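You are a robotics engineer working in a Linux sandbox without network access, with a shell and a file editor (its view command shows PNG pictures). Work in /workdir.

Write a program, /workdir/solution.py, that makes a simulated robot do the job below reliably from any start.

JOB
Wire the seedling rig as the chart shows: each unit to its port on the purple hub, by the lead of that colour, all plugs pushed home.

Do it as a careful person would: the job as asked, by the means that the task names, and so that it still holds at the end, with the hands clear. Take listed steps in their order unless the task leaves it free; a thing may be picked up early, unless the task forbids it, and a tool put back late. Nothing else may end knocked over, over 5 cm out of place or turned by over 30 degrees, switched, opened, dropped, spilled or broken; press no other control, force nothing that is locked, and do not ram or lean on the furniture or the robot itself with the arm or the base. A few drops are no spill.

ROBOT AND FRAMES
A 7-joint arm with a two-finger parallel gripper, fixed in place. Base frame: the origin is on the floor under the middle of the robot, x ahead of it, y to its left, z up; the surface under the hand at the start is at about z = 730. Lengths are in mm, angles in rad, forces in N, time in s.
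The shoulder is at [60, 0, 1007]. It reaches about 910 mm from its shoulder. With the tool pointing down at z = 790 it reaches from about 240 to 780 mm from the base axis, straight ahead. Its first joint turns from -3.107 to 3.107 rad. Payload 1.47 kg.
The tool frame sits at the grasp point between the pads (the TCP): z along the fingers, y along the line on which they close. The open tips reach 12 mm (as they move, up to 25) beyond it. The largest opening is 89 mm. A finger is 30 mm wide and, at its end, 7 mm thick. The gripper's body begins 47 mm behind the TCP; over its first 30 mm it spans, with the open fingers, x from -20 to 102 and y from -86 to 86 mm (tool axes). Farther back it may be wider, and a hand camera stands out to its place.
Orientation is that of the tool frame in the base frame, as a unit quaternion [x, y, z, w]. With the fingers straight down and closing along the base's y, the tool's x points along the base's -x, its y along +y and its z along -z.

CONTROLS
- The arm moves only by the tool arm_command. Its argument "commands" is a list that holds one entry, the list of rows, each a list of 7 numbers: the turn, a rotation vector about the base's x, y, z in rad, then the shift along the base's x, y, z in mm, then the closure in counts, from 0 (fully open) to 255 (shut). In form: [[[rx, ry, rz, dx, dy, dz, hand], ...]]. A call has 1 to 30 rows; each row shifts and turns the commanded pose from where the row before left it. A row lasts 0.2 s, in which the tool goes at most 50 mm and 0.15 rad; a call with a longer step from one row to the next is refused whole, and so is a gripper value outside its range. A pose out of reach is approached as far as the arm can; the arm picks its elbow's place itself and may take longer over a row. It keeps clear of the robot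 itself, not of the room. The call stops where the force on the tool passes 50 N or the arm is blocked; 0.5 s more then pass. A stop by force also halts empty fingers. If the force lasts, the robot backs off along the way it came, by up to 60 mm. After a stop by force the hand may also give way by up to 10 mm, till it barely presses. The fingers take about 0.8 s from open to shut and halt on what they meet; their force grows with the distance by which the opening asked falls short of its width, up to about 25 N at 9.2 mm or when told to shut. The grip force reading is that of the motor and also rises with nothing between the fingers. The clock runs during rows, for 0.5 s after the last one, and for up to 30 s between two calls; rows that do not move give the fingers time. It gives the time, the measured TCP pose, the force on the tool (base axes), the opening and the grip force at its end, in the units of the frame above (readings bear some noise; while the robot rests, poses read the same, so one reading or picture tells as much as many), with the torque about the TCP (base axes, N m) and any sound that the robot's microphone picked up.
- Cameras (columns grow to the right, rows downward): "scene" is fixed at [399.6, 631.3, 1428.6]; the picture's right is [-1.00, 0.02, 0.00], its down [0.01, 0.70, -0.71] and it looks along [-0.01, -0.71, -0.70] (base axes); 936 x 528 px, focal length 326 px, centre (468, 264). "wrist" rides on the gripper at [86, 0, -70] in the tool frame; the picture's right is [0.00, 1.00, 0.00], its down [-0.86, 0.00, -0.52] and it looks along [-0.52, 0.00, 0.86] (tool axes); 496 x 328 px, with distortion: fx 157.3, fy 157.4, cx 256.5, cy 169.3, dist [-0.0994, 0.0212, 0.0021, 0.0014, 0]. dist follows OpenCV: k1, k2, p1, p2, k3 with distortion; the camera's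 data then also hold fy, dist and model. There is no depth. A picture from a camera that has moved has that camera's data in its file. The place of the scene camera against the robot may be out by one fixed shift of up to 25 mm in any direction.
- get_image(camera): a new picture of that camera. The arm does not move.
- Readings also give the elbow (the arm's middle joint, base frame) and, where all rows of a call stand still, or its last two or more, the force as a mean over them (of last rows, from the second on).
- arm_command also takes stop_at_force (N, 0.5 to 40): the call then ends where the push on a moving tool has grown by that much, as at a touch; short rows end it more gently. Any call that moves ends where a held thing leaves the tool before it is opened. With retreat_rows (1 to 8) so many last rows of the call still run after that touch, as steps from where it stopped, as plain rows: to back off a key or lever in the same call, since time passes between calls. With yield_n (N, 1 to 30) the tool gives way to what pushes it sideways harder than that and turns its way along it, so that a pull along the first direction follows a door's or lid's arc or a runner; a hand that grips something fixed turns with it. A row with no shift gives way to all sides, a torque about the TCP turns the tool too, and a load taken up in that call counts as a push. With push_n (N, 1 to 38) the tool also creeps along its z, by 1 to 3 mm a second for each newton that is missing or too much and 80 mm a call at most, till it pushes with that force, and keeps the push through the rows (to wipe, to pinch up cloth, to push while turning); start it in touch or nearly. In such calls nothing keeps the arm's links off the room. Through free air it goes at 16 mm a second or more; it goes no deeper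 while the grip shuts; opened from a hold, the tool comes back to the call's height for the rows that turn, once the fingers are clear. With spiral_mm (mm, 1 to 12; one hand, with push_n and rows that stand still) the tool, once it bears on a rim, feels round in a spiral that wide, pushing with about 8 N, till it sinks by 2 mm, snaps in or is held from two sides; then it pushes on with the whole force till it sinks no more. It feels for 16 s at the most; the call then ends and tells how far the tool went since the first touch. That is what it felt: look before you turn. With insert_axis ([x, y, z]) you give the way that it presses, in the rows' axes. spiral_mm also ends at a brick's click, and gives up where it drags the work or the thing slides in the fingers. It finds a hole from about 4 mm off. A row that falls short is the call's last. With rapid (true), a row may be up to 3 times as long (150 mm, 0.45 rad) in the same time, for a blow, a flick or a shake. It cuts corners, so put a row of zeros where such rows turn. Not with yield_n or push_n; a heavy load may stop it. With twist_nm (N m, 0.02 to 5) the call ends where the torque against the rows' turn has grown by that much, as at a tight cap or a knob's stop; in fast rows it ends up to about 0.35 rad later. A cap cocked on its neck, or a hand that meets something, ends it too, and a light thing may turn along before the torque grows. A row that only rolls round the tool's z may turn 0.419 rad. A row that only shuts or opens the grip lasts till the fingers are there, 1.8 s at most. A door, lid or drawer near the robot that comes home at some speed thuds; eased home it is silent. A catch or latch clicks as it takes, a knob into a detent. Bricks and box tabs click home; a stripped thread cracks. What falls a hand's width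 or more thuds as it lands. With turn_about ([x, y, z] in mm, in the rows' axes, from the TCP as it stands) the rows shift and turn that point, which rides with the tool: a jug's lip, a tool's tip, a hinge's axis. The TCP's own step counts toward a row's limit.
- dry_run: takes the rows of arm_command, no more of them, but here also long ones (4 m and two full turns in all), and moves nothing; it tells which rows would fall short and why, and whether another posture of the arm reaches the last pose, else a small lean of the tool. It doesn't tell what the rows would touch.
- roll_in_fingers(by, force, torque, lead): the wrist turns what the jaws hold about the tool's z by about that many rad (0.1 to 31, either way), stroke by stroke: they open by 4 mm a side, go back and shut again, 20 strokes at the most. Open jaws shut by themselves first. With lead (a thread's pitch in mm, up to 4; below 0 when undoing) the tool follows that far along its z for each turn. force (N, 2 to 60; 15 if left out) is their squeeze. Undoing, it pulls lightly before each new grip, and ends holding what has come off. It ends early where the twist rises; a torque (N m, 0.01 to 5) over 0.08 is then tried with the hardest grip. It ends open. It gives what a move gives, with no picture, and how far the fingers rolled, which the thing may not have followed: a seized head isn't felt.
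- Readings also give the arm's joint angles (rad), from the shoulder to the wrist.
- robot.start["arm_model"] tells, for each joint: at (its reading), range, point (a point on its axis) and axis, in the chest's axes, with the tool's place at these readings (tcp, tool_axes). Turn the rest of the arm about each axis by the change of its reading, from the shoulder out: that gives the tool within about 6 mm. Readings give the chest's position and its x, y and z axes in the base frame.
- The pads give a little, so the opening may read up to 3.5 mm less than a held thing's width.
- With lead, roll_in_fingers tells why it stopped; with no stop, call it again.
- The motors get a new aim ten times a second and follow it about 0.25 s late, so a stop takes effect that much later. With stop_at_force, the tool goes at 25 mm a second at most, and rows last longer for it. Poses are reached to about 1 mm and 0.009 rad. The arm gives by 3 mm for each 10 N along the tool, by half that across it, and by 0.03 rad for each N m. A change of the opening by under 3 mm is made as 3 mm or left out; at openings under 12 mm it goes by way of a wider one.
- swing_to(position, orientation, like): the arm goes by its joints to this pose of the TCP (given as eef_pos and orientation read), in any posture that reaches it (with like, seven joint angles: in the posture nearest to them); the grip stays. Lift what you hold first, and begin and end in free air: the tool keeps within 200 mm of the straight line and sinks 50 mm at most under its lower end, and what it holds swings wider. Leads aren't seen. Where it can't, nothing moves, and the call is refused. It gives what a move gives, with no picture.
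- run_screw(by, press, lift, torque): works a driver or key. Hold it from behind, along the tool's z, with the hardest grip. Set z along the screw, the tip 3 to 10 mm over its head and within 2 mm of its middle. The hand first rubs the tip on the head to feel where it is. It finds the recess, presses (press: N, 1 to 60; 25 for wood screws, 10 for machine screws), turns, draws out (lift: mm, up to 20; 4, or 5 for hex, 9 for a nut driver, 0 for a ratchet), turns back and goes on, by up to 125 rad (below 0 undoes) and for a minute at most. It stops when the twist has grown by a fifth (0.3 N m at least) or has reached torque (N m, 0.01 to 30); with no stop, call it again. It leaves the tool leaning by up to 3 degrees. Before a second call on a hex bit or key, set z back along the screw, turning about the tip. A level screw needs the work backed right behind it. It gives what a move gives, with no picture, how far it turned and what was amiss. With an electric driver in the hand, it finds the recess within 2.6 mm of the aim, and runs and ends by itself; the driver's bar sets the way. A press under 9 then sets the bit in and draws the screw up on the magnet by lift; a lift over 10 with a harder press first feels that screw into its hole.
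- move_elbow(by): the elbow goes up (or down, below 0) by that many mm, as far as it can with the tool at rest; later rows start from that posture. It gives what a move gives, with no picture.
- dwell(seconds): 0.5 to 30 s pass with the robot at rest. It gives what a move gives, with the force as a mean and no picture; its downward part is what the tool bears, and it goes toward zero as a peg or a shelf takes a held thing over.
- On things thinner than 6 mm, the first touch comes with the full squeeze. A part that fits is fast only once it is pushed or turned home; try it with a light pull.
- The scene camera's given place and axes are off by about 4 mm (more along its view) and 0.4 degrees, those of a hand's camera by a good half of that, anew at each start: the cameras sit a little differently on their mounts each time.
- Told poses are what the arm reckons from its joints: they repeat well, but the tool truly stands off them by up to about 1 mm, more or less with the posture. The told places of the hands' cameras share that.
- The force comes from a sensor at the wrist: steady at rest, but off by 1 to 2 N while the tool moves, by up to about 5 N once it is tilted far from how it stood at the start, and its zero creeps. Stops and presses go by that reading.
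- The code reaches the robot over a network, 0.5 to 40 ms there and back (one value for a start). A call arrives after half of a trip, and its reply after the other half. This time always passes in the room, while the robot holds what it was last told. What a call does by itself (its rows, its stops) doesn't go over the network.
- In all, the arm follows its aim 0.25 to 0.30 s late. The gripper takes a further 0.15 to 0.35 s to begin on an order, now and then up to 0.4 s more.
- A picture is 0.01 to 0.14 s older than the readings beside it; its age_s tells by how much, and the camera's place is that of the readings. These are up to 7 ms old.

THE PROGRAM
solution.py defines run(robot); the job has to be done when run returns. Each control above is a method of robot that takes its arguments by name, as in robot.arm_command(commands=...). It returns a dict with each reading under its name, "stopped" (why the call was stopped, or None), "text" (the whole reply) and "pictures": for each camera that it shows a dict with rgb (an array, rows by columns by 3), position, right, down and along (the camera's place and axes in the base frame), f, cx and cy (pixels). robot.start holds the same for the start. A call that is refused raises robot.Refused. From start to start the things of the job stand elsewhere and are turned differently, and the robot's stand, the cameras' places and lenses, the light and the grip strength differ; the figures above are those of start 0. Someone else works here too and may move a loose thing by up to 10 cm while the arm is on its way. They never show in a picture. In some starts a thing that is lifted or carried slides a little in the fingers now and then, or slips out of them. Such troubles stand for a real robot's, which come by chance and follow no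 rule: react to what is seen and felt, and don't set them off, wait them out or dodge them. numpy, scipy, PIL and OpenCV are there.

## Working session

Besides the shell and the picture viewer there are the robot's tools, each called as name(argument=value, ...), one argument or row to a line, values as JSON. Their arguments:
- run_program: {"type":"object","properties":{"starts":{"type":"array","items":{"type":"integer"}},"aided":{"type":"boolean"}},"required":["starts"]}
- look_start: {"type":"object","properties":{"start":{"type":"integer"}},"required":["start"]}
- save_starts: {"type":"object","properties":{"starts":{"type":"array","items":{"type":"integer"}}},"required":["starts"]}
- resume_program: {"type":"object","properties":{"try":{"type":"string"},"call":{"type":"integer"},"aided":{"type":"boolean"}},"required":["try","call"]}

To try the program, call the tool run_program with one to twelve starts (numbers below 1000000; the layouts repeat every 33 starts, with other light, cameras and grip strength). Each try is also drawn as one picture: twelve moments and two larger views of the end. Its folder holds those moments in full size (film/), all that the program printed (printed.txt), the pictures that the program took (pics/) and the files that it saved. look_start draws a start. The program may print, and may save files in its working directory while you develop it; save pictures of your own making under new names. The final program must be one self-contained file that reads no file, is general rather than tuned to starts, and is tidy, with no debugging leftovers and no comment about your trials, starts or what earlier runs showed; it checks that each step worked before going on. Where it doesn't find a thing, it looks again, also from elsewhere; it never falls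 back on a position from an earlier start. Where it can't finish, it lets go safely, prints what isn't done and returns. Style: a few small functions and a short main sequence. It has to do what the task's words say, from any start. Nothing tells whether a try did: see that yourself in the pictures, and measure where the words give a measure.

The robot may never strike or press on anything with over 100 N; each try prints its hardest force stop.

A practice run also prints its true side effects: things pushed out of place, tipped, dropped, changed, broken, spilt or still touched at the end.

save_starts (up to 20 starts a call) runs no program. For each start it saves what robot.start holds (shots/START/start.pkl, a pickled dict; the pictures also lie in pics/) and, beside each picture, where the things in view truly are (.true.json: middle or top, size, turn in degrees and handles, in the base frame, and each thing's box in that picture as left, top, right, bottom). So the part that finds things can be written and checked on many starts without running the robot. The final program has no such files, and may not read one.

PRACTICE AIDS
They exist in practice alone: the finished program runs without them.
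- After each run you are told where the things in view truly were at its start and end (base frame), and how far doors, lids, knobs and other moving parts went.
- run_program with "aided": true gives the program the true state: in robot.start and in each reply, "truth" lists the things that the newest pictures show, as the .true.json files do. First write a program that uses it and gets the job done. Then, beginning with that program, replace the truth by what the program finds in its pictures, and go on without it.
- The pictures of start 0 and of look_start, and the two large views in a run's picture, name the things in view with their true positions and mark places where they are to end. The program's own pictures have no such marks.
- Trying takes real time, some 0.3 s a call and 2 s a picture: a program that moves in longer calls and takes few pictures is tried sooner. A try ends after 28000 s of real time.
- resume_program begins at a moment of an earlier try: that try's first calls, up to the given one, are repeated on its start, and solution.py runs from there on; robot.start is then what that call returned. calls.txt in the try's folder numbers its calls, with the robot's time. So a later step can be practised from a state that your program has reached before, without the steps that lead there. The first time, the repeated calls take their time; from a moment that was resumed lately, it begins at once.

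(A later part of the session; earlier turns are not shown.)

```bash
cd /workdir && cat b.sh && wc -l src/*.py && cat src/10_head.py src/20_arm.py
```

```text
#!/bin/bash
cd /workdir; python - <<'P'
import glob
parts=[open(f).read().strip('\n') for f in sorted(glob.glob('src/[0-9]*.py'))]
open('solution.py','w').write('\n\n\n'.join(parts+[open('src/dev.py').read()]))
final='\n'.join(l for l in '\n\n\n'.join(parts).split('\n') if not l.endswith('# DEV'))+'\n'
open('final.py','w').write(final)
P
python -m py_compile solution.py final.py; python -m pyflakes final.py 2>/dev/null; wc -l final.py
  133 src/10_head.py
  261 src/20_arm.py
  121 src/30_rig.py
   91 src/40_see.py
  151 src/50_plan.py
  330 src/60_work.py
   66 src/dev.py
   21 src/x_collect.py
 1174 total
"""Wire the seedling rig.

The sockets face up and the leads lie flat. A plug is therefore taken with the hand leaning far
over its cord, swung upright and pushed in by feel until it snaps. A plug that can't be taken that
way where it lies is first laid on the free strip of bench in front of the rig.

Once the rig is found, all is reckoned in its frame: x from the row of ports toward the units, y to
the left, z up from the bench. A pose is (x, y, z, heading, lean) of the TCP: the hand camera is on
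the side of the heading, and with a positive lean the fingers point that way.
"""
import itertools
from collections import namedtuple

import cv2
import numpy as np
from scipy.optimize import least_squares
from scipy.spatial.transform import Rotation

# The chart: lead, unit, port.
CHART = [("red", "SOIL", "C"), ("yellow", "LIGHT", "A"), ("green", "TANK", "B"),
         ("white", "FAN", "P1"), ("blue", "AIR", "D"), ("black", "PUMP", "P2")]

# The rig.
BENCH_Z, BOARD, DECK = 730.0, 12.0, 40.0
PORTS = {name: np.array([0.0, 110 - 44 * i, DECK]) for i, name in enumerate("A B C D P1 P2".split())}
UNITS = {name: np.array([91.0, 180 - 72 * i, DECK])
         for i, name in enumerate("SOIL LIGHT AIR TANK PUMP FAN".split())}
SOCKETS = {**PORTS, **UNITS}

# A plug: the radius and length of its body, the length of its strain relief and of its pin.
RADIUS, BODY, RELIEF = 6.0, 26.0, 10.0
PIN = {"red": 14.0, "yellow": 14.0, "green": 14.0, "blue": 14.0, "white": 10.0, "black": 10.0}
Plug = namedtuple("Plug", "place heading score")

# How a colour differs from the bench's (see shades), and the share of that which greys reach too.
HUES = {"red": (0.69, 0.24, 0.05), "yellow": (-0.02, -0.55, 0.05), "green": (-0.83, -0.21, 0.15),
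        "blue": (-0.42, 0.77, 0.4), "grey": (-0.16, 0.28, 0.0)}

# The hand, in the tool frame.
TIP, HALF_PAD = 24.3, 15.0
HAND = np.array([(x, side * y, z) for side in (-1, 0, 1) for x, y, z in [
    (18, 27, -20), (-18, 27, -20), (10, 65, -55), (-10, 65, -55), (24, 45, -47), (-24, 45, -47),
    (-55, 25, -80), (-55, 25, -120), (100, 14, -66), (112, 14, -86), (79, 14, -78),
    (37, 45, -150), (-37, 45, -150)]], float)
FINGERS = np.array(list(itertools.product((-HALF_PAD, 0, HALF_PAD), (-20, -12, 0, 12, 20), (TIP, 14, 4))))

# The leans for taking a plug that is to be pushed in, best first, and how far behind its middle it is held.
LEANS, BEHIND = np.radians([58, 52, 45, 38, 30]), 8.5

# The opening with which the fingers come and go, the middle of the free strip of bench, and the
# height from which a lead hangs clear of it.
OPEN, STRIP, HANG = 24.0, -130.0, 440.0

UP = np.array([0.0, 0.0, 1.0])

# Where the pin taps for a socket's hole, ahead and aside of its place. Plugs tend to lean one way in the grip.
TAPS = sorted(((1.6 * a + 0.8 * (b % 2) + 0.5, 1.4 * b) for a in range(-4, 5) for b in range(-2, 3)),
              key=lambda spot: np.hypot(spot[0] - 0.9, 2 * spot[1]))[:28]


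class Trouble(Exception):
    """A step that could not be done as planned."""


class Lost(Trouble):
    """A plug that is nowhere to be taken."""


class Gone(Trouble):
    """A plug that no longer stands in its socket."""


def toward(heading):
    return np.array([np.cos(heading), np.sin(heading), 0.0])


def wrap(angle):
    return (angle + np.pi) % (2 * np.pi) - np.pi


def turn(vector):
    return Rotation.from_rotvec(vector).as_matrix()


def axes_of(pose):
    """The tool's axes (as columns) at a pose."""
    out, c, s = toward(pose[3]), np.cos(pose[4]), np.sin(pose[4])
    return np.column_stack([c * out + s * UP, [out[1], -out[0], 0.0], s * out - c * UP])


def pose_with(point, place, heading, lean):
    """The pose that brings a point of the tool frame to a place."""
    pose = np.array([0.0, 0.0, 0.0, heading, lean])
    pose[:3] = place - axes_of(pose) @ point
    return pose


def raised(pose, by):
    return pose + [0, 0, by, 0, 0]


def frame_of(pose):
    return pose[:3], axes_of(pose)


def steps(start, poses, stride=35.0):
    """The way from a (place, axes) through some poses, cut into rows. Each turn goes the short way."""
    way = [start]
    for pose in poses:
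        place, axes = way[-1]
        shift, spin = pose[:3] - place, Rotation.from_matrix(axes_of(pose) @ axes.T).as_rotvec()
        count = int(max(np.linalg.norm(shift) / stride, np.linalg.norm(spin) / 0.14)) + 1
        way += [(place + share * shift, turn(share * spin) @ axes) for share in np.arange(1, count + 1) / count]
    return way[1:]


def ground(points, reach=0.0):
    """The height of the highest part of the rig within reach of each point."""
    x, y = points[..., 0], np.abs(points[..., 1])
    height = np.zeros(x.shape)
    for front, back, side, top in [(-53, 137, 222, BOARD), (-37, 19, 141, DECK), (63, 135, 208, DECK),
                                   (110, 135, 205, 84)]:
        height[(x > front - reach) & (x < back + reach) & (y < side + reach)] = top
    return height


def headroom(points, reach=0.0):
    """How far each point is above the rig, the bench and the leaning chart behind the rig."""
    behind = points[..., 0] + reach - 150
    chart = np.where((behind > 0) & (np.abs(points[..., 1]) < 340 + reach), np.minimum(2 * behind, 290), 0)
    return points[..., 2] - np.maximum(ground(points, reach), chart)


class Chain:
    """The arm's joints. Postures come in batches, so that many can be tried at once."""

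    def __init__(self, start, origin, frame):
        model, chest = start["arm_model"], np.array(start["chest position"])
        self.zero, self.limits = np.array(model["at"]), np.array(model["range"])
        self.limits[1:4] = [(-1.0, 1.7), (-1.6, 1.6), (0.55, 3.0)]
        self.points = (np.array(model["point"]) + chest - origin) @ frame
        self.axes = np.array(model["axis"]) @ frame
        self.axes /= np.linalg.norm(self.axes, axis=1)[:, None]
        self.tcp = (np.array(model["tcp"]) + chest - origin) @ frame
        self.tool = frame.T @ np.array(model["tool_axes"]).T
        self.shoulder, self.yaw = self.points[0], np.arctan2(frame[1, 0], frame[0, 0])
        self.pole = (np.array([-100.0, 175.0, 0.0]) - origin) @ frame

    def forward(self, postures):
        """The TCP, the tool's axes, and a point and the axis of each joint."""
        count = len(postures)
        turns = turn((self.axes * (postures - self.zero)[..., None]).reshape(-1, 3)).reshape(count, 7, 3, 3)
        axes, shift, points, ways = np.tile(np.eye(3), (count, 1, 1)), np.zeros((count, 3)), [], []
        for i in range(7):
            points.append(axes @ self.points[i] + shift)
            ways.append(axes @ self.axes[i])
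            axes = axes @ turns[:, i]
            shift = points[-1] - axes @ self.points[i]
        return axes @ self.tcp + shift, axes @ self.tool, np.stack(points, 1), np.stack(ways, 1)

    def approach(self, postures, place, goal, rounds):
        """Least joint motion toward a place and axes, as the arm itself moves. Also tells who got there."""
        for _ in range(rounds):
            tcp, tool, points, ways = self.forward(postures)
            spin = Rotation.from_matrix(goal @ tool.transpose(0, 2, 1)).as_rotvec()
            error = np.hstack([(place - tcp) / 300, spin])
            jacobian = np.concatenate([np.cross(ways, tcp[:, None] - points) / 300, ways], 2)
            square = jacobian.transpose(0, 2, 1) @ jacobian + 3e-4 * np.eye(6)
            change = (jacobian @ np.linalg.solve(square, error[..., None]))[..., 0]
            change /= np.maximum(1, np.abs(change).max(1) / 0.5)[:, None]
            postures = np.clip(postures + change, *self.limits.T)
        return postures, np.linalg.norm(error, axis=1) < 0.004

    def ease(self, postures):
        """How far (rad) each posture is from a joint's end; below 0 if the arm would hit something."""
        tcp, tool, points, _ = self.forward(postures)
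        hand = tcp[:, None] + HAND @ tool.transpose(0, 2, 1)
        wrist = np.stack([points[:, 5], points[:, 6], tcp - 250 * tool[:, :, 2]], 1)
        clear = (headroom(hand, 4).min(1) > 8) & (headroom(wrist, 50).min(1) > 70)
        for parts, gap in ((hand, 120), (wrist, 150)):
            off = parts - self.shoulder
            off[..., 2] = np.maximum(off[..., 2] - 40, 0)
            clear &= np.linalg.norm(off, axis=2).min(1) > gap
        parts = np.concatenate([hand, wrist, points[:, 3:4]], 1)
        clear &= np.linalg.norm((parts - self.pole)[..., :2], axis=2).min(1) > 130
        room = np.minimum(postures - self.limits[:, 0], self.limits[:, 1] - postures).min(1)
        return np.where(clear, room, -1.0)

    def follow(self, postures, way):
        """Where each posture at a way's first pose ends along it, and its least ease on it."""
        postures, ease = postures.copy(), np.ones(len(postures))
        for place, axes in steps(frame_of(way[0]), way[1:]):
            alive = np.flatnonzero(ease > 0)
            if not len(alive):
                break
            after, reached = self.approach(postures[alive], place, axes, 3)
            smooth = reached & (np.abs(after - postures[alive]).max(1) < 0.45)
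            ease[alive] = np.minimum(ease[alive], np.where(smooth, self.ease(after), -1.0))
            postures[alive] = after
        return postures, ease

    def postures(self, pose, present):
        """A spread of postures that reach a pose."""
        out = pose[:3] - 200 * axes_of(pose)[:, 2] - self.shoulder
        bearing = np.arctan2(out[1], out[0]) + self.yaw
        seeds = [(bearing - elbow, 0.3, elbow, 2.0, roll, bend, spin) for elbow, roll, bend, spin
                 in itertools.product((-0.6, 0, 0.6), (-1.4, 0, 1.4), (-0.7, 1.0), (-2.0, 0, 2.0))]
        found, reached = self.approach(np.array([present] + seeds), *frame_of(pose), 25)
        found = found[reached & (self.ease(found) > 0.05)]
        return found[np.unique(np.round(found[:, [2, 4, 6]] / (0.3, 2, 2)), axis=0, return_index=True)[1]]


class Arm:
    """The robot's controls, in the frame of the rig."""

    def __init__(self, robot):
        self.robot, self.state, self.closure, self.sounds = robot, robot.start, 0, ""
        self.mount, self.tint = np.zeros(6), np.zeros(3)
        self.set_frame(BENCH_Z * UP, 0.0)

    def set_frame(self, origin, yaw):
        self.origin, self.frame = origin, turn(yaw * UP)
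        self.chain = Chain(self.robot.start, origin, self.frame)
        self.aim = self.place, self.axes

    @property
    def place(self):
        return (np.array(self.state["eef_pos"]) - self.origin) @ self.frame

    @property
    def axes(self):
        return self.frame.T @ Rotation.from_quat(self.state["orientation"]).as_matrix()

    @property
    def pose(self):
        axes = self.axes
        return np.array([*self.place, np.arctan2(axes[0, 1], -axes[1, 1]), np.arctan2(axes[2, 0], -axes[2, 2])])

    @property
    def outward(self):
        """The level direction from the shoulder to the TCP."""
        off = (self.place - self.chain.shoulder)[:2]
        return off / np.linalg.norm(off)

    @property
    def posture(self):
        return np.array(self.state["joint angles"])

    @property
    def force(self):
        return np.array(self.state.get("mean force", self.state["ft_force"])) @ self.frame

    @property
    def width(self):
        return self.state["grip_width"]

    def take(self, reply):
        self.state = reply
        self.sounds += str(reply.get("heard", ""))
        if reply["stopped"]:
            self.aim = self.place, self.axes

    def rows(self, moves, **options):
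        """Send (turn, shift) steps. Tells whether they all ran."""
        for first in range(0, len(moves), 30):
            rows = []
            for spin, shift in moves[first:first + 30]:
                self.aim = self.aim[0] + shift, turn(spin) @ self.aim[1]
                rows.append([*map(float, self.frame @ spin), *map(float, self.frame @ shift), self.closure])
            self.take(self.robot.arm_command(commands=[rows], **options))
            if self.state["stopped"]:
                return False
        return True

    def shift(self, by, count=1, **options):
        return self.rows([(np.zeros(3), np.asarray(by, float) / count)] * count, **options)

    def rest(self, count=2, **options):
        return self.shift([0, 0, 0], count, **options)

    def open_to(self, width):
        self.closure = int(round(255 * (1 - width / 89)))
        self.rest(1)

    def go(self, *poses, stride=35.0, **options):
        """Move along straight lines. Tells whether the move ran to its end."""
        way = [self.aim, *steps(self.aim, poses, stride)]
        return self.rows([(Rotation.from_matrix(b[1] @ a[1].T).as_rotvec(), b[0] - a[0])
                          for a, b in zip(way, way[1:])], **options)

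    def settle(self, pose):
        """Take out the last millimetre."""
        for _ in range(3):
            spin, shift = Rotation.from_matrix(axes_of(pose) @ self.axes.T).as_rotvec(), pose[:3] - self.place
            if np.linalg.norm(shift) > 8 or np.linalg.norm(spin) > 0.1:
                raise Trouble("the hand is not where it was sent")
            if np.linalg.norm(shift) < 0.5 and np.linalg.norm(spin) < 0.008:
                return
            self.rows([(0.8 * spin, 0.8 * shift)])

    def swing(self, posture):
        """Go to a posture by the joints. Tells whether the move ran to its end."""
        tcp, tool = (part[0] for part in self.chain.forward(posture[None])[:2])
        self.take(self.robot.swing_to(position=(self.origin + self.frame @ tcp).tolist(), like=posture.tolist(),
                                      orientation=Rotation.from_matrix(self.frame @ tool).as_quat().tolist()))
        if not self.state["stopped"]:
            self.aim = tcp, tool
        return not self.state["stopped"]

    def look(self):
        reply = self.robot.get_image(camera="wrist")
        self.sounds += str(reply.get("heard", ""))
        return View(reply["pictures"]["wrist"], self.origin, self.frame, self.mount)


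def lowest(pose):
    """The height of the hand's lowest point at a pose."""
    parts = np.vstack([HAND, [(HALF_PAD, 0, TIP), (-HALF_PAD, 0, TIP)]])
    return pose[2] + (parts @ axes_of(pose)[2]).min()


def aloft(pose, height=135.0):
    """The pose, raised if need be till the hand clears the plugs and cords that stand on the rig."""
    return raised(pose, max(0.0, height - lowest(pose)))


def strain(postures, ease):
    """The cost of postures that have the elbow aside or come near a joint's end."""
    return 0.3 * np.abs(postures[:, 2]) + 4 * np.maximum(0.35 - ease, 0)


def best_posture(arm, pose):
    """The best (cost, posture) for a pose, or None."""
    found = arm.chain.postures(pose, arm.posture)
    if not len(found):
        return None
    cost = 0.15 * np.abs(found - arm.posture).max(1) + strain(found, arm.chain.ease(found))
    return cost.min(), found[cost.argmin()]


def routes(chain, ends):
    """Each (lift, postures) that joins two (pose, posture) ends by swings that stay above the cords."""
    for lift, perched in itertools.product((0, 60, 140), (False, True)):
        first, last = (chain.follow(posture[None], [pose, raised(pose, lift)])[0][0] for pose, posture in ends)
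        perch = (first + last) / 2
        perch[1:4] = (-0.1, 0.0, 1.6)
        route = [first, perch, last] if perched else [first, last]
        between = np.vstack([np.linspace(a, b, 14)[1:] for a, b in zip(route, route[1:])])
        tcp, tool = chain.forward(between)[:2]
        hand = tcp[:, None] + np.vstack([HAND, TIP * UP]) @ tool.transpose(0, 2, 1)
        if hand[..., 2].min() > 115 and headroom(hand, 20).min() > 30 and chain.ease(between).min() > -1:
            yield lift, route[1:]


def travel(arm, pose, posture):
    """Bring the empty hand to a pose that is aloft, in the given posture."""
    for attempt in range(4):
        if lowest(arm.pose) < 130:
            arm.go(aloft(arm.pose))
        found = routes(arm.chain, ((arm.pose, arm.posture), (pose, posture)))
        lift, route = next(itertools.islice(found, attempt, None), (0, []))
        try:
            if lift:
                arm.go(raised(arm.pose, lift))
            if not route or not all(arm.swing(stage) for stage in route):
                continue
        except arm.robot.Refused:
            continue
        if np.linalg.norm(arm.place - pose[:3]) < 3 or arm.go(pose) and np.linalg.norm(arm.place - pose[:3]) < 5:
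            return
    raise Trouble("the arm found no way there")


def look_at(arm, spot, height=250.0, headings=None):
    """A picture from above a spot."""
    options = []
    for lean in (0.2, 0.5, 0.8):
        for heading in np.arange(8) * np.pi / 4 if headings is None else headings:
            eye = np.array([*spot[:2], height]) - toward(heading) * height * np.tan(lean - 0.2) * 0.8
            pose = aloft(pose_with(np.array([86.0, 0, -70]), eye, heading, lean))
            found = best_posture(arm, pose)
            if found:
                options.append((found[0] + lean, pose, found[1]))
        if options:
            break
    for _, pose, posture in sorted(options, key=lambda option: option[0])[:3]:
        try:
            travel(arm, pose, posture)
            return arm.look()
        except Trouble:
            continue
    raise Trouble("the camera can't get there")
```

```bash
cd /workdir && cat src/50_plan.py
```

```text
# A move is planned in stages. A stage is a function that gives, for the pose before it, the ways
# through it, best first. A way is a list of poses. The posture is the one above the pick.
Plan = namedtuple("Plan", "plug posture pick stages")


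def hold_point(lean):
    """The middle of the line along which the pads hold a plug that was taken from the bench."""
    ahead, _, up = axes_of([0, 0, 0, 0, lean])
    corner, above = np.array([-np.copysign(HALF_PAD, lean), 0, TIP]), RADIUS - 1.3
    return corner + above * up + above / np.tan(2 * lean) * ahead


def taking(plug, lean):
    """The pose in which the fingers are about a lying plug."""
    behind = BEHIND if lean in LEANS else 0.0
    return pose_with(hold_point(lean), plug.place - behind * toward(plug.heading), plug.heading, lean)


def seating(name, heading, lean):
    """The pose in which a plug that was taken with a lean is home in a socket."""
    front = hold_point(lean) + (BEHIND + BODY / 2) * axes_of([0, 0, 0, 0, lean])[0]
    return pose_with(front, SOCKETS[name], heading, lean - np.pi / 2)


def has_room(pose, seated):
    """Whether the hand is clear of the rig, and of the plugs that stand in some of its sockets."""
    axes = axes_of(pose)
    for name, height in itertools.product(seated, (5, 20, BODY + RELIEF)):
        x, y, z = (SOCKETS[name] + height * UP - pose[:3]) @ axes
        wide = np.interp(z, (-150, -55, -25, 5, TIP), (45, 65, 26, 25, 19))
        if z < TIP + 8 and abs(x) < np.interp(z, (-80, -15), (45, 23)) and abs(y) < wide + 7:
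            return False
        if np.linalg.norm([x - 96, y, z + 80]) < 35:
            return False
    return headroom(pose[:3] + HAND @ axes.T, 4).min() > 8


def fits(pick, seated):
    """Whether the fingers get down to where a plug lies."""
    return has_room(pick, seated) and headroom(pick[:3] + FINGERS @ axes_of(pick).T, 3).min() > -1


def hoisting(landing, facing=np.pi):
    """The stage that lifts a whole lead clear of the others and trails its loose end to a place on the strip."""
    def ways(pose):
        side, y = np.sign(landing[1]), landing[1]
        turns = [wrap(facing + skew - pose[3]) + laps * np.pi for skew in (-1.5, -0.8, 0.8, 1.5) for laps in (-2, 0, 2)]
        options = itertools.product(sorted(turns, key=abs)[:8], (0.0, 0.6), (0.0, 0.5, -0.6))
        for by, share, lean in sorted(options, key=lambda option: np.abs(option) @ (0.4, 2, 1)):
            x, heading = STRIP + 55 * min(np.cos(pose[3] + by), 0), pose[3] + by
            hang = np.array([x, y + side * 80, HANG, heading, lean])
            top = np.r_[pose[:2] + share * (hang - pose)[:2], HANG, pose[3] + by / 2, lean]
            yield [raised(pose, 15), top, hang, np.array([x, y + side * 20, HANG - 110, heading, lean]),
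                   np.array([x, y - side * 260, HANG - 140, heading, lean])]
    return ways


def lifting(name):
    """The stage that lifts a plug whose cord is fast. It starts toward the socket, so that the cord gets slack."""
    def ways(pose):
        for lean in (pose[4], 0.0):
            high = aloft(np.r_[pose[:4], lean])
            high[:2] += 0.35 * ((-90, SOCKETS[name][1]) - pose[:2])
            yield [raised(pose, 15), high]
    return ways


def entering(name, homes):
    """The stage that ends with the plug home in a socket. Cords are brought in from the front."""
    y = SOCKETS[name][1]
    y = y if name in PORTS else np.clip(1.7 * y, -230, 230) * (abs(y) > 50)

    def ways(pose):
        for home in sorted(homes, key=lambda home: abs(wrap(home[3] - pose[3])) > 2):
            for front, lean in ((-90, 0.0), (-90, home[4]), (-10, 0.0)):
                yield [aloft(np.array([front, y, 0, home[3], lean])), aloft(home), home]
    return ways


def placing(goals, lean):
    """The stage that ends with the plug lying at one of some goals. The hand stays low unless the rig is near."""
    def ways(pose):
        for goal in goals:
            down = taking(goal, lean)
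            near = ground(np.linspace(pose[:3], down[:3], 12), 90).max() == DECK
            up, back = (aloft(end, 135 if near else 40) for end in (pose, down - [*50 * toward(goal.heading), 0, 0]))
            yield [raised(pose, 15), up, back, raised(down, 14), down]
    return ways


def find_way(chain, postures, ease, pose, stages, margin=0.1):
    """The number of the best of some postures to go through the stages, and its way through each; or None."""
    if not stages:
        return strain(postures, ease).argmin(), []
    tries = 0
    for way in stages[0](pose):
        after, left = chain.follow(postures, [pose, *way])
        left = np.minimum(left, ease)
        alive = np.flatnonzero(left > margin)
        if len(alive):
            found, tries = find_way(chain, after[alive], left[alive], way[-1], stages[1:], margin), tries + 1
            if found:
                return alive[found[0]], [way, *found[1]]
            if tries == 12:
                break
    return None


def plan_from(arm, plug, pick, stages):
    """The plan to come down to a pick and go on through some stages, or None."""
    starts = arm.chain.postures(aloft(pick), arm.posture)
    found = find_way(arm.chain, starts, np.ones(len(starts)), aloft(pick), [lambda _: [[pick]], *stages])
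    return found and Plan(plug, starts[found[0]], pick, stages)


def plan_plugging(arm, plug, name, seated, start):
    """How to take a plug where it lies and bring it, by way of a first stage, into a socket; or None."""
    for lean in LEANS if name in PORTS else LEANS[:3]:
        pick = taking(plug, lean)
        if fits(pick, seated):
            homes = [seating(name, np.pi + skew, lean) for skew in (0.3, -0.3, 0.55, -0.55, 0.85, -0.85, 1.2, -1.2)]
            homes = [home for home in homes if has_room(home, seated) and len(arm.chain.postures(home, arm.posture))]
            plan = homes and plan_from(arm, plug, pick, [start, entering(name, homes)])
            if plan:
                return plan
    return None


def free_places(arm, sight, plug, anchor):
    """Places on the strip to lay a plug, best first. It is to point about away from where its cord comes from."""
    places = []
    for x, y in itertools.product((STRIP - 25, STRIP, STRIP + 25), range(-390, 400, 30)):
        place = np.array([x, y, RADIUS])
        trail = (place - (plug.place if anchor is None else anchor))[:2]
        moved, span = np.linalg.norm(place - plug.place), np.linalg.norm(trail)
        if moved > 50 and (anchor is None or 250 < span < 315):
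            heading, reach = np.arctan2(trail[1], trail[0]), np.linalg.norm((place - arm.chain.shoulder)[:2])
            cost = (20 * sight.mess(place, heading, range(-40, 40, 4), range(-30, 31, 4))
                    + moved / 300 + max(reach - 400, 0) / 80 + abs(x - STRIP) / 60)
            places += [(cost + abs(by) / 2, Plug(place, wrap(heading + by), 1.0)) for by in (0, -0.7, 0.7, -1.4, 1.4)]
    return [place for _, place in sorted(places, key=lambda entry: entry[0])][:40]


def plan_shifting(arm, plug, goals, seated):
    """How to take a plug with a nearly upright hand and lay it at one of the goals; or None."""
    for lean in (0.3, -0.3, -0.7, 0.7):
        pick = taking(plug, lean)
        plan = fits(pick, seated) and plan_from(arm, plug, pick, [placing(goals, lean)])
        if plan:
            return plan
    return None
```

```bash
cd /workdir && cat src/60_work.py src/dev.py
```

```text
def let_go(arm, by=30.0):
    """Open the fingers, draw them back along themselves and rise."""
    arm.open_to(OPEN)
    back = arm.pose - [*by * arm.axes[:, 2], 0, 0]
    arm.go(back, aloft(back), stride=20)


def shut_on_plug(arm):
    arm.open_to(0)
    if abs(arm.width - 2 * RADIUS) > 1.5:
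        raise Trouble("the fingers did not shut on the plug alone")


def take(arm, colour, plan):
    """Take a lying plug as planned: a last look from close by, then feel for the bench and shut the fingers."""
    travel(arm, aloft(plan.pick), plan.posture)
    arm.go(raised(plan.pick, 50))
    plug = Sight(arm, arm.look()).fit(colour, plan.plug.place)
    note("close", fmt(plug), truth_near(arm, colour, plug.place))  # DEV
    if plug.score < 0.6 or abs(wrap(plug.heading - plan.plug.heading)) > 0.3:
        raise Trouble("the plug doesn't lie where it did")
    pick = taking(plug, plan.pick[4])
    arm.go(raised(pick, 15))
    arm.settle(raised(pick, 15))
    arm.rows([(np.zeros(3), -by * UP) for by in [3] * 3 + [1] * 10], stop_at_force=3)
    note("touch", np.round(arm.place - pick[:3], 2).tolist())  # DEV
    high = arm.place[2] - pick[2]
    if high > (1.2 if pick[4] in LEANS else 3.5):
        raise Trouble("something lies under the fingers")
    arm.shift([*(pick[:3] - arm.place)[:2], 1.5 if high < 1.2 else 0.0])
    shut_on_plug(arm)


def carry(arm, *poses):
    if not arm.go(*poses, stride=25) or arm.width < RADIUS:
        raise Trouble("the plug was lost or caught on the way")


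def carry_through(arm, stages):
    """Carry the held plug through some stages, each planned anew. Stops short of the last pose and returns it."""
    for i in range(len(stages)):
        found = find_way(arm.chain, arm.posture[None], np.ones(1), arm.pose, stages[i:], 0.01)
        if not found:
            raise Trouble("the arm can't bring the plug there")
        way = found[1][0]
        if len(way) == 5 and way[1][2] == HANG:  # DEV
            carry(arm, *way[:3]); arm.robot.get_image(camera="scene"); note("hang", np.round(arm.pose, 1).tolist(), len(LOG) - 1, truth_high(arm)); way = way[3:]  # DEV
        carry(arm, *(way if i + 1 < len(stages) else way[:-1]))
    return way[-1]


def put_back(arm, y):
    """Bring the held plug down over the strip till it touches."""
    def ways(pose):
        for x, heading in itertools.product((STRIP, STRIP + 30), (pose[3], np.pi / 2, -np.pi / 2)):
            over = np.array([x, y, 170, heading, 0.0])
            yield [raised(pose, 20), aloft(pose), over, raised(over, -80), raised(over, -130)]
    arm.go(carry_through(arm, [ways]), stride=5, stop_at_force=3)


def tap(arm, spot):
    """Go over a spot and come down till the pin touches. Returns how far below the spot the TCP then is."""
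    off = spot - arm.place
    arm.rows([(np.zeros(3), max(off[2] + 2, 0) * UP), (np.zeros(3), off * (1, 1, 0))])
    arm.shift((spot[2] - 6 - arm.place[2]) * UP, max(int(arm.place[2] - spot[2]) + 6, 1), stop_at_force=3)
    note("tap", np.round(arm.place - spot, 2).tolist())  # DEV
    if arm.width < RADIUS:
        raise Trouble("the plug slipped out of the fingers")
    return spot[2] - arm.place[2]


def push(arm, zero, force, floor):
    """Push down in small steps, giving way sideways, up to a force or a height. Tells whether the plug snapped in."""
    heard = len(arm.sounds)
    for _ in range(45):
        load = arm.force - zero
        note("push", np.round(arm.pose, 2).tolist(), np.round(load, 1).tolist(), "left", round(arm.place[2] - floor, 1))  # DEV
        if "snap" in arm.sounds[heard:] or load[2] > force or arm.place[2] < floor:
            break
        arm.shift([*np.clip(0.2 * load[:2] - 0.15 * arm.outward, -0.8, 0.8), -1.3 if np.linalg.norm(load[:2]) < 2 else -0.5])
    return "snap" in arm.sounds[heard:]


def relax(arm, zero):
    """Give way to the load on the hand."""
    for _ in range(4):
        load = arm.force - zero
        if np.linalg.norm(load) > 2:
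            arm.shift(load * (0.2, 0.2, 0.35))


def insert(arm, home, depth):
    """Feel for the socket with the pin and push. Tells whether the plug snapped in."""
    ahead, aside, rim = toward(home[3]), toward(home[3] + np.pi / 2), home[:3] + depth * UP
    hover = raised(home, depth + 7) + [*6.5 * aside, 0, 0]
    carry(arm, hover)
    arm.settle(hover)
    arm.rest(3)
    arm.look(); note("hover", len(LOG) - 1, np.round(home[3:], 2).tolist(), truth_held(arm, home, depth))  # DEV
    zero, deck = arm.force, tap(arm, rim + 6.5 * aside)
    note("deck", round(deck, 1))  # DEV
    if abs(deck) > 4.5:
        raise Trouble("the plug sits wrong in the fingers, or something lies on the socket")
    rim[2] -= deck
    for a, b in TAPS:
        if tap(arm, rim + a * ahead + b * aside) < 0.7:
            continue
        snapped = push(arm, zero, 8, rim[2] - depth - 2)
        if snapped or arm.place[2] < rim[2] - 2.8:
            snapped = snapped or push(arm, zero, 20, rim[2] - depth - 2)
            relax(arm, zero)
            return snapped
        relax(arm, zero)
    raise Trouble("the pin did not find the hole")


def press_home(arm, name):
    """Press on a plug that stands in a socket, with the fingertips behind its body. Tells whether it snapped in."""
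    socket = SOCKETS[name]
    for out in (8, 13):
        over = pose_with(TIP * UP, socket + (BODY + out) * UP, arm.pose[3], 0.0)
        arm.go(over, stop_at_force=12)
        arm.settle(over)
        arm.rest(3)
        zero = arm.force
        arm.open_to(0)
        note("press", name, arm.width, np.round(arm.force - zero, 1).tolist())  # DEV
        if arm.width < 2:
            raise Gone("no plug stands in the socket")
        if arm.width < 2 * RADIUS - 1.5:
            break
        arm.open_to(OPEN)
    snapped = push(arm, zero, 33, socket[2] + BODY + TIP - 4)
    relax(arm, zero)
    arm.open_to(OPEN)
    return snapped


def plug_in(arm, name, colour, home):
    """Push the held plug home from above its socket, and let go."""
    if not insert(arm, home, PIN[colour]):
        arm.open_to(OPEN)
        pose = arm.pose
        try:
            if not press_home(arm, name):
                raise Trouble("the plug did not snap in")
        finally:
            arm.open_to(OPEN)
            arm.go(raised(pose, 3), stop_at_force=12)
    let_go(arm)


def hover_over(arm, name, stages):
    """Bring the upright hand over a plug that stands in a socket, so that it can go on through the stages for a pose."""
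    for heading in (0.0, 0.5, -0.5, 1.2, -1.2):
        home = pose_with(TIP * UP, SOCKETS[name] + 8 * UP, heading, 0.0)
        plan = plan_from(arm, None, home, stages(home))
        if plan:
            travel(arm, aloft(home), plan.posture)
            arm.go(raised(home, 45))
            return plan
    raise Trouble("the hand can't get at the socket")


class Job:
    """What is plugged in so far, and where the loose plugs were last seen or tried."""

    TOUR = [(-80, 300), (-80, -300), (-90, 0), (60, 320), (60, -320), (-100, 160), (-100, -160), (-60, 470), (-60, -450)]

    def __init__(self, arm):
        self.arm, self.seated, self.hints, self.tried, self.pops = arm, {}, {colour: [] for colour in PIN}, [], 0

    def survey(self):
        for spot in self.TOUR[:2]:
            sight = Sight(self.arm, look_at(self.arm, spot, 270, (0, 0.4, -0.4)))
            for colour in PIN:
                self.hints[colour] += [plug.place for plug in sight.plugs(colour, np.array([*spot, 0]), 250) if plug.score > 0.8][:2]

    def end_of(self, colour):
        """The socket that holds a plug of a lead, or None."""
        return next((name for name, lead in self.seated.items() if lead == colour), None)

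    def search(self, colour):
        """A sight and the loose plugs of a lead in it."""
        anchor, spots = SOCKETS.get(self.end_of(colour)), []
        for spot in self.hints[colour] + self.TOUR[:None if anchor is None else 3]:
            spot = np.array([*spot[:2], 0.0])
            if any(np.linalg.norm(spot - other) < 70 for other in spots):
                continue
            spots.append(spot)
            try:
                sight = Sight(self.arm, look_at(self.arm, spot, 250, (0, 0.5, -0.5)))
            except Trouble:
                continue
            plugs = [plug for plug in sight.plugs(colour, spot, 200) if plug.score > 0.82 and
                     (anchor is None or not sight.behind(plug.place, anchor))][:2 if anchor is None else 1]
            note("search", colour, len(LOG) - 1, np.round(spot[:2]).tolist(), [fmt(plug) for plug in plugs], truth_all(self.arm, colour))  # DEV
            if plugs:
                self.hints[colour] = [plug.place for plug in plugs]
                return sight, plugs
        raise Lost("no loose plug was found")

    def landing(self, colour, name):
        """Where on the strip to lay the loose end of a lead whose other end goes to a socket."""
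        others = [place for lead, places in self.hints.items() if lead != colour for place in places] + self.tried[-1:]
        spots = [np.array([STRIP, (SOCKETS[name][1] if name in PORTS else 0) + side * 260, RADIUS]) for side in (-1, 1)]
        return min(spots, key=lambda spot: abs(spot[1]) / 150 + sum(np.linalg.norm(spot - place) < 75 for place in others))

    def connect(self, colour, name, stages, back):
        """Carry the held plug into a socket. If that fails, it is put back on the strip at a given y."""
        arm = self.arm
        try:
            plug_in(arm, name, colour, carry_through(arm, stages))
        except Trouble:
            if arm.closure == 255 and arm.width > RADIUS:
                put_back(arm, back)
            raise
        if self.end_of(colour):
            self.hints[colour] = []
        self.seated[name] = colour

    def advance(self, colour, name, may_shift):
        """Plug in a loose plug of a lead, or else shift it to a better place."""
        arm, (sight, plugs), anchor = self.arm, self.search(colour), SOCKETS.get(self.end_of(colour))
        tries = lambda plug: sum(np.linalg.norm(plug.place - place) < 8 for place in self.tried)
        mess = lambda plug: sight.mess(plug.place, plug.heading, range(-22, 10, 3), (-20, -16, -12, 12, 16, 20))
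        plugs.sort(key=lambda plug: tries(plug) + mess(plug))
        landing = self.landing(colour, name)
        start = hoisting(landing) if anchor is None else lifting(name)
        for plug in plugs:
            plan = tries(plug) == 0 and plan_plugging(arm, plug, name, self.seated, start)
            if plan:
                note("PLAN", colour, name, fmt(plug), "lean", round(np.degrees(plan.pick[4])), "mess", round(mess(plug), 2), "land", landing[1])  # DEV
                self.tried.append(plug.place)
                take(arm, colour, plan)
                self.hints[colour] = [landing if anchor is None else plug.place]
                return self.connect(colour, name, plan.stages, SOCKETS[name][1] if anchor is None else plug.place[1])
        for plug in plugs:
            goals = free_places(arm, sight, plug, anchor)
            plan = may_shift and tries(plug) < 2 and plan_shifting(arm, plug, goals, self.seated)
            if plan:
                note("SHIFT", colour, name, fmt(plug), "lean", round(np.degrees(plan.pick[4])), "mess", round(mess(plug), 2))  # DEV
                self.tried.append(plug.place)
                take(arm, colour, plan)
                down = carry_through(arm, plan.stages)
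                note("to", np.round(down, 1).tolist())  # DEV
                arm.go(down, stride=2, stop_at_force=3)
                self.hints[colour] = [down[:3]]
                return let_go(arm, 10)
        raise Lost("no plug can be taken")

    def lay_out(self, colour):
        """Unplug a half-plugged lead, lay its loose end on the strip and plug it in again."""
        arm, name = self.arm, self.end_of(colour)
        landing = self.landing(colour, name)
        note("DRAW OUT", colour, name, landing[1])  # DEV
        plan = hover_over(arm, name, lambda home: [hoisting(landing, 0.0), entering(name, [home])])
        arm.settle(raised(plan.pick, 45))
        arm.go(plan.pick, stride=8, stop_at_force=8)
        higher = arm.place[2] - plan.pick[2]
        note("higher", round(higher, 1))  # DEV
        if higher > 13:
            raise Trouble("something is in the way of the hand")
        arm.open_to(0)
        if arm.width < 2 * RADIUS + 1.5:
            del self.seated[name]
        shut_on_plug(arm)
        self.pops += 1
        self.hints[colour] = [landing]
        arm.shift(20 * UP, 5)
        self.connect(colour, name, [plan.stages[0], entering(name, [raised(plan.pick, higher)])], SOCKETS[name][1])

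    def mend(self):
        """After the pop of a plug that came out, try the plugs till it is found, the latest first."""
        for name in reversed(list(self.seated)):
            if self.arm.sounds.count("pop") <= self.pops:
                break
            note("MEND", name)  # DEV
            try:
                hover_over(self.arm, name, lambda home: [])
                self.pops += press_home(self.arm, name)
            except Gone:
                self.pops += 1
                del self.seated[name]
            except Trouble:
                pass
            let_go(self.arm)
        self.pops = self.arm.sounds.count("pop")

    def wire(self, colour, unit, port):
        """Try for a while to plug in both ends of a lead."""
        idle, self.tried = 0, []
        for _ in range(9):
            name, done = next((name for name in (port, unit) if name not in self.seated), None), len(self.seated)
            if name is None:
                return
            try:
                try:
                    self.advance(colour, name, idle < 3 or not self.end_of(colour))
                except Lost as trouble:
                    note("LOST", colour, trouble)  # DEV
                    let_go(self.arm, 10)
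                    if not self.end_of(colour):
                        return
                    idle = -1
                    self.lay_out(colour)
            except Trouble as trouble:
                note("TROUBLE", colour, trouble)  # DEV
                let_go(self.arm, 10)
            idle = 0 if len(self.seated) > done else idle + 1
            self.mend()


def run(robot):
    arm = Arm(robot)
    job = Job(arm)
    arm.open_to(OPEN)
    try:
        find_rig(arm)
        measure_rig(arm)
        job.survey()
        for colour, unit, port in 3 * CHART:
            if port in job.seated and unit in job.seated: continue  # DEV
            job.wire(colour, unit, port)
            look_at(arm, (20, 0), 280, (0, .3, -.3)); note("OVERVIEW", colour, len(LOG) - 1)  # DEV
        look_at(arm, (0, 0), 400)
    except Trouble as trouble:
        print("Stopped:", trouble)
    missing = [name for name in SOCKETS if name not in job.seated]
    print("Not plugged in: " + ", ".join(missing) if missing else "All twelve plugs are home.")
import pickle, time, traceback
LOG = []
T0 = time.time()
def note(*a):
    with open("log.txt", "a") as f:
        print(*a, file=f)
def fmt(p):
    return f"({p.place[0]:.1f},{p.place[1]:.1f},{p.place[2]:.0f} h{p.heading:.2f} s{p.score:.2f})"
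class Spy:
    def __init__(s, robot):
        s.r = robot; s.start = robot.start; s.Refused = robot.Refused; s.n = 0; s.truth = robot.start.get("truth"); s.last = robot.start
    def __getattr__(s, name):
        def call(**k):
            s.n += 1
            if time.time() - T0 > 2700: raise RuntimeError("dev time cap")
            try:
                r = getattr(s.r, name)(**k)
            except s.Refused as e:
                note(f"  #{s.n} {name} REFUSED", e); raise
            s.truth = r.get("truth", s.truth)
            if name == "get_image":
                LOG.append(dict(n=s.n, cam=k["camera"], pic=r["pictures"][k["camera"]], truth=r.get("truth"), state={a: b for a, b in s.last.items() if a not in ("pictures", "truth")}))
                note(f"  #{s.n} pic {k['camera']} {len(LOG)-1}", r.get("heard", ""))
            elif name != "dry_run":
                s.last = r
                opts = {a: b for a, b in k.items() if a not in ("commands", "position", "orientation", "like")}
                note(f"  #{s.n} {name[:5]}", len(k["commands"][0]) if "commands" in k else "", opts or "", "t", r["clock"], "real", round(time.time() - T0), r["eef_pos"], "F", r.get("mean force", r["ft_force"]), "w", r["grip_width"], "q", [round(v, 2) for v in r["joint angles"]], r.get("heard", ""), (r["stopped"] or "")[:110])
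                if r.get("heard") or (r["stopped"] and "stop_at_force" not in k): note(f"EVENT #{s.n}", r.get("heard", ""), (r["stopped"] or "")[:160])
            return r
        return call
def truth_near(arm, colour, place):
    out = []
    for t in arm.robot.truth or []:
        if t["name"].endswith((colour or "") + " plug"):
            c = (np.array(t["centre"]) - arm.origin) @ arm.frame
            out.append((np.linalg.norm(c - place), f"true({c[0]:.1f},{c[1]:.1f},{c[2]:.1f} h{wrap(np.radians(t.get('yaw', 0) + 90) - arm.chain.yaw):.2f} tilt{t.get('tilt')})"))
    return min(out)[1] if out and min(out)[0] < 70 else ""
def plugs_of(arm, colour=""):
    return [(t["name"].split()[0], (np.array(t["centre"]) - arm.origin) @ arm.frame, wrap(np.radians(t.get('yaw', 0) + 90) - arm.chain.yaw), t.get("tilt", 0))
            for t in arm.robot.truth or [] if t["name"].endswith(colour + " plug")]
def truth_all(arm, colour):
    return " ".join(f"T({c[0]:.0f},{c[1]:.0f},{c[2]:.0f} t{t})" for _, c, h, t in plugs_of(arm, colour) if t > 10 or c[2] > 56)
def truth_high(arm):
    return " ".join(f"{n}({c[0]:.0f},{c[1]:.0f},{c[2]:.0f} t{t})" for n, c, h, t in plugs_of(arm) if c[2] > 12 and (t > 10 or c[2] > 58 or c[2] < 45))
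def truth_held(arm, home, depth):
    name = min(SOCKETS, key=lambda n: np.linalg.norm(SOCKETS[n][:2] - home[:2]))
    want = SOCKETS[name] + (arm.place - home[:3]) + ((BODY + RELIEF + depth) / 2 - depth) * UP
    for n, c, h, t in plugs_of(arm):
        if np.linalg.norm(c - want) < 20:
            e = c - want
            return f"err(a{e @ toward(home[3]):.1f} b{e @ toward(home[3] + np.pi / 2):.1f} z{e[2]:.1f} tilt{t} dir{wrap(h - home[3]):.1f})"
    return ""
ARMS = []
_init = Arm.__init__
def _new(self, robot):
    _init(self, robot); ARMS.append(self)
Arm.__init__ = _new
_run = run
def run(robot):
    spy = Spy(robot)
    try:
        _run(spy)
    except Exception:
        note(traceback.format_exc()); print("EXC")
    arm = ARMS[0]
    pickle.dump(dict(log=LOG, origin=arm.origin, frame=arm.frame, mount=arm.mount, tint=arm.tint), open("data.pkl", "wb"))
```

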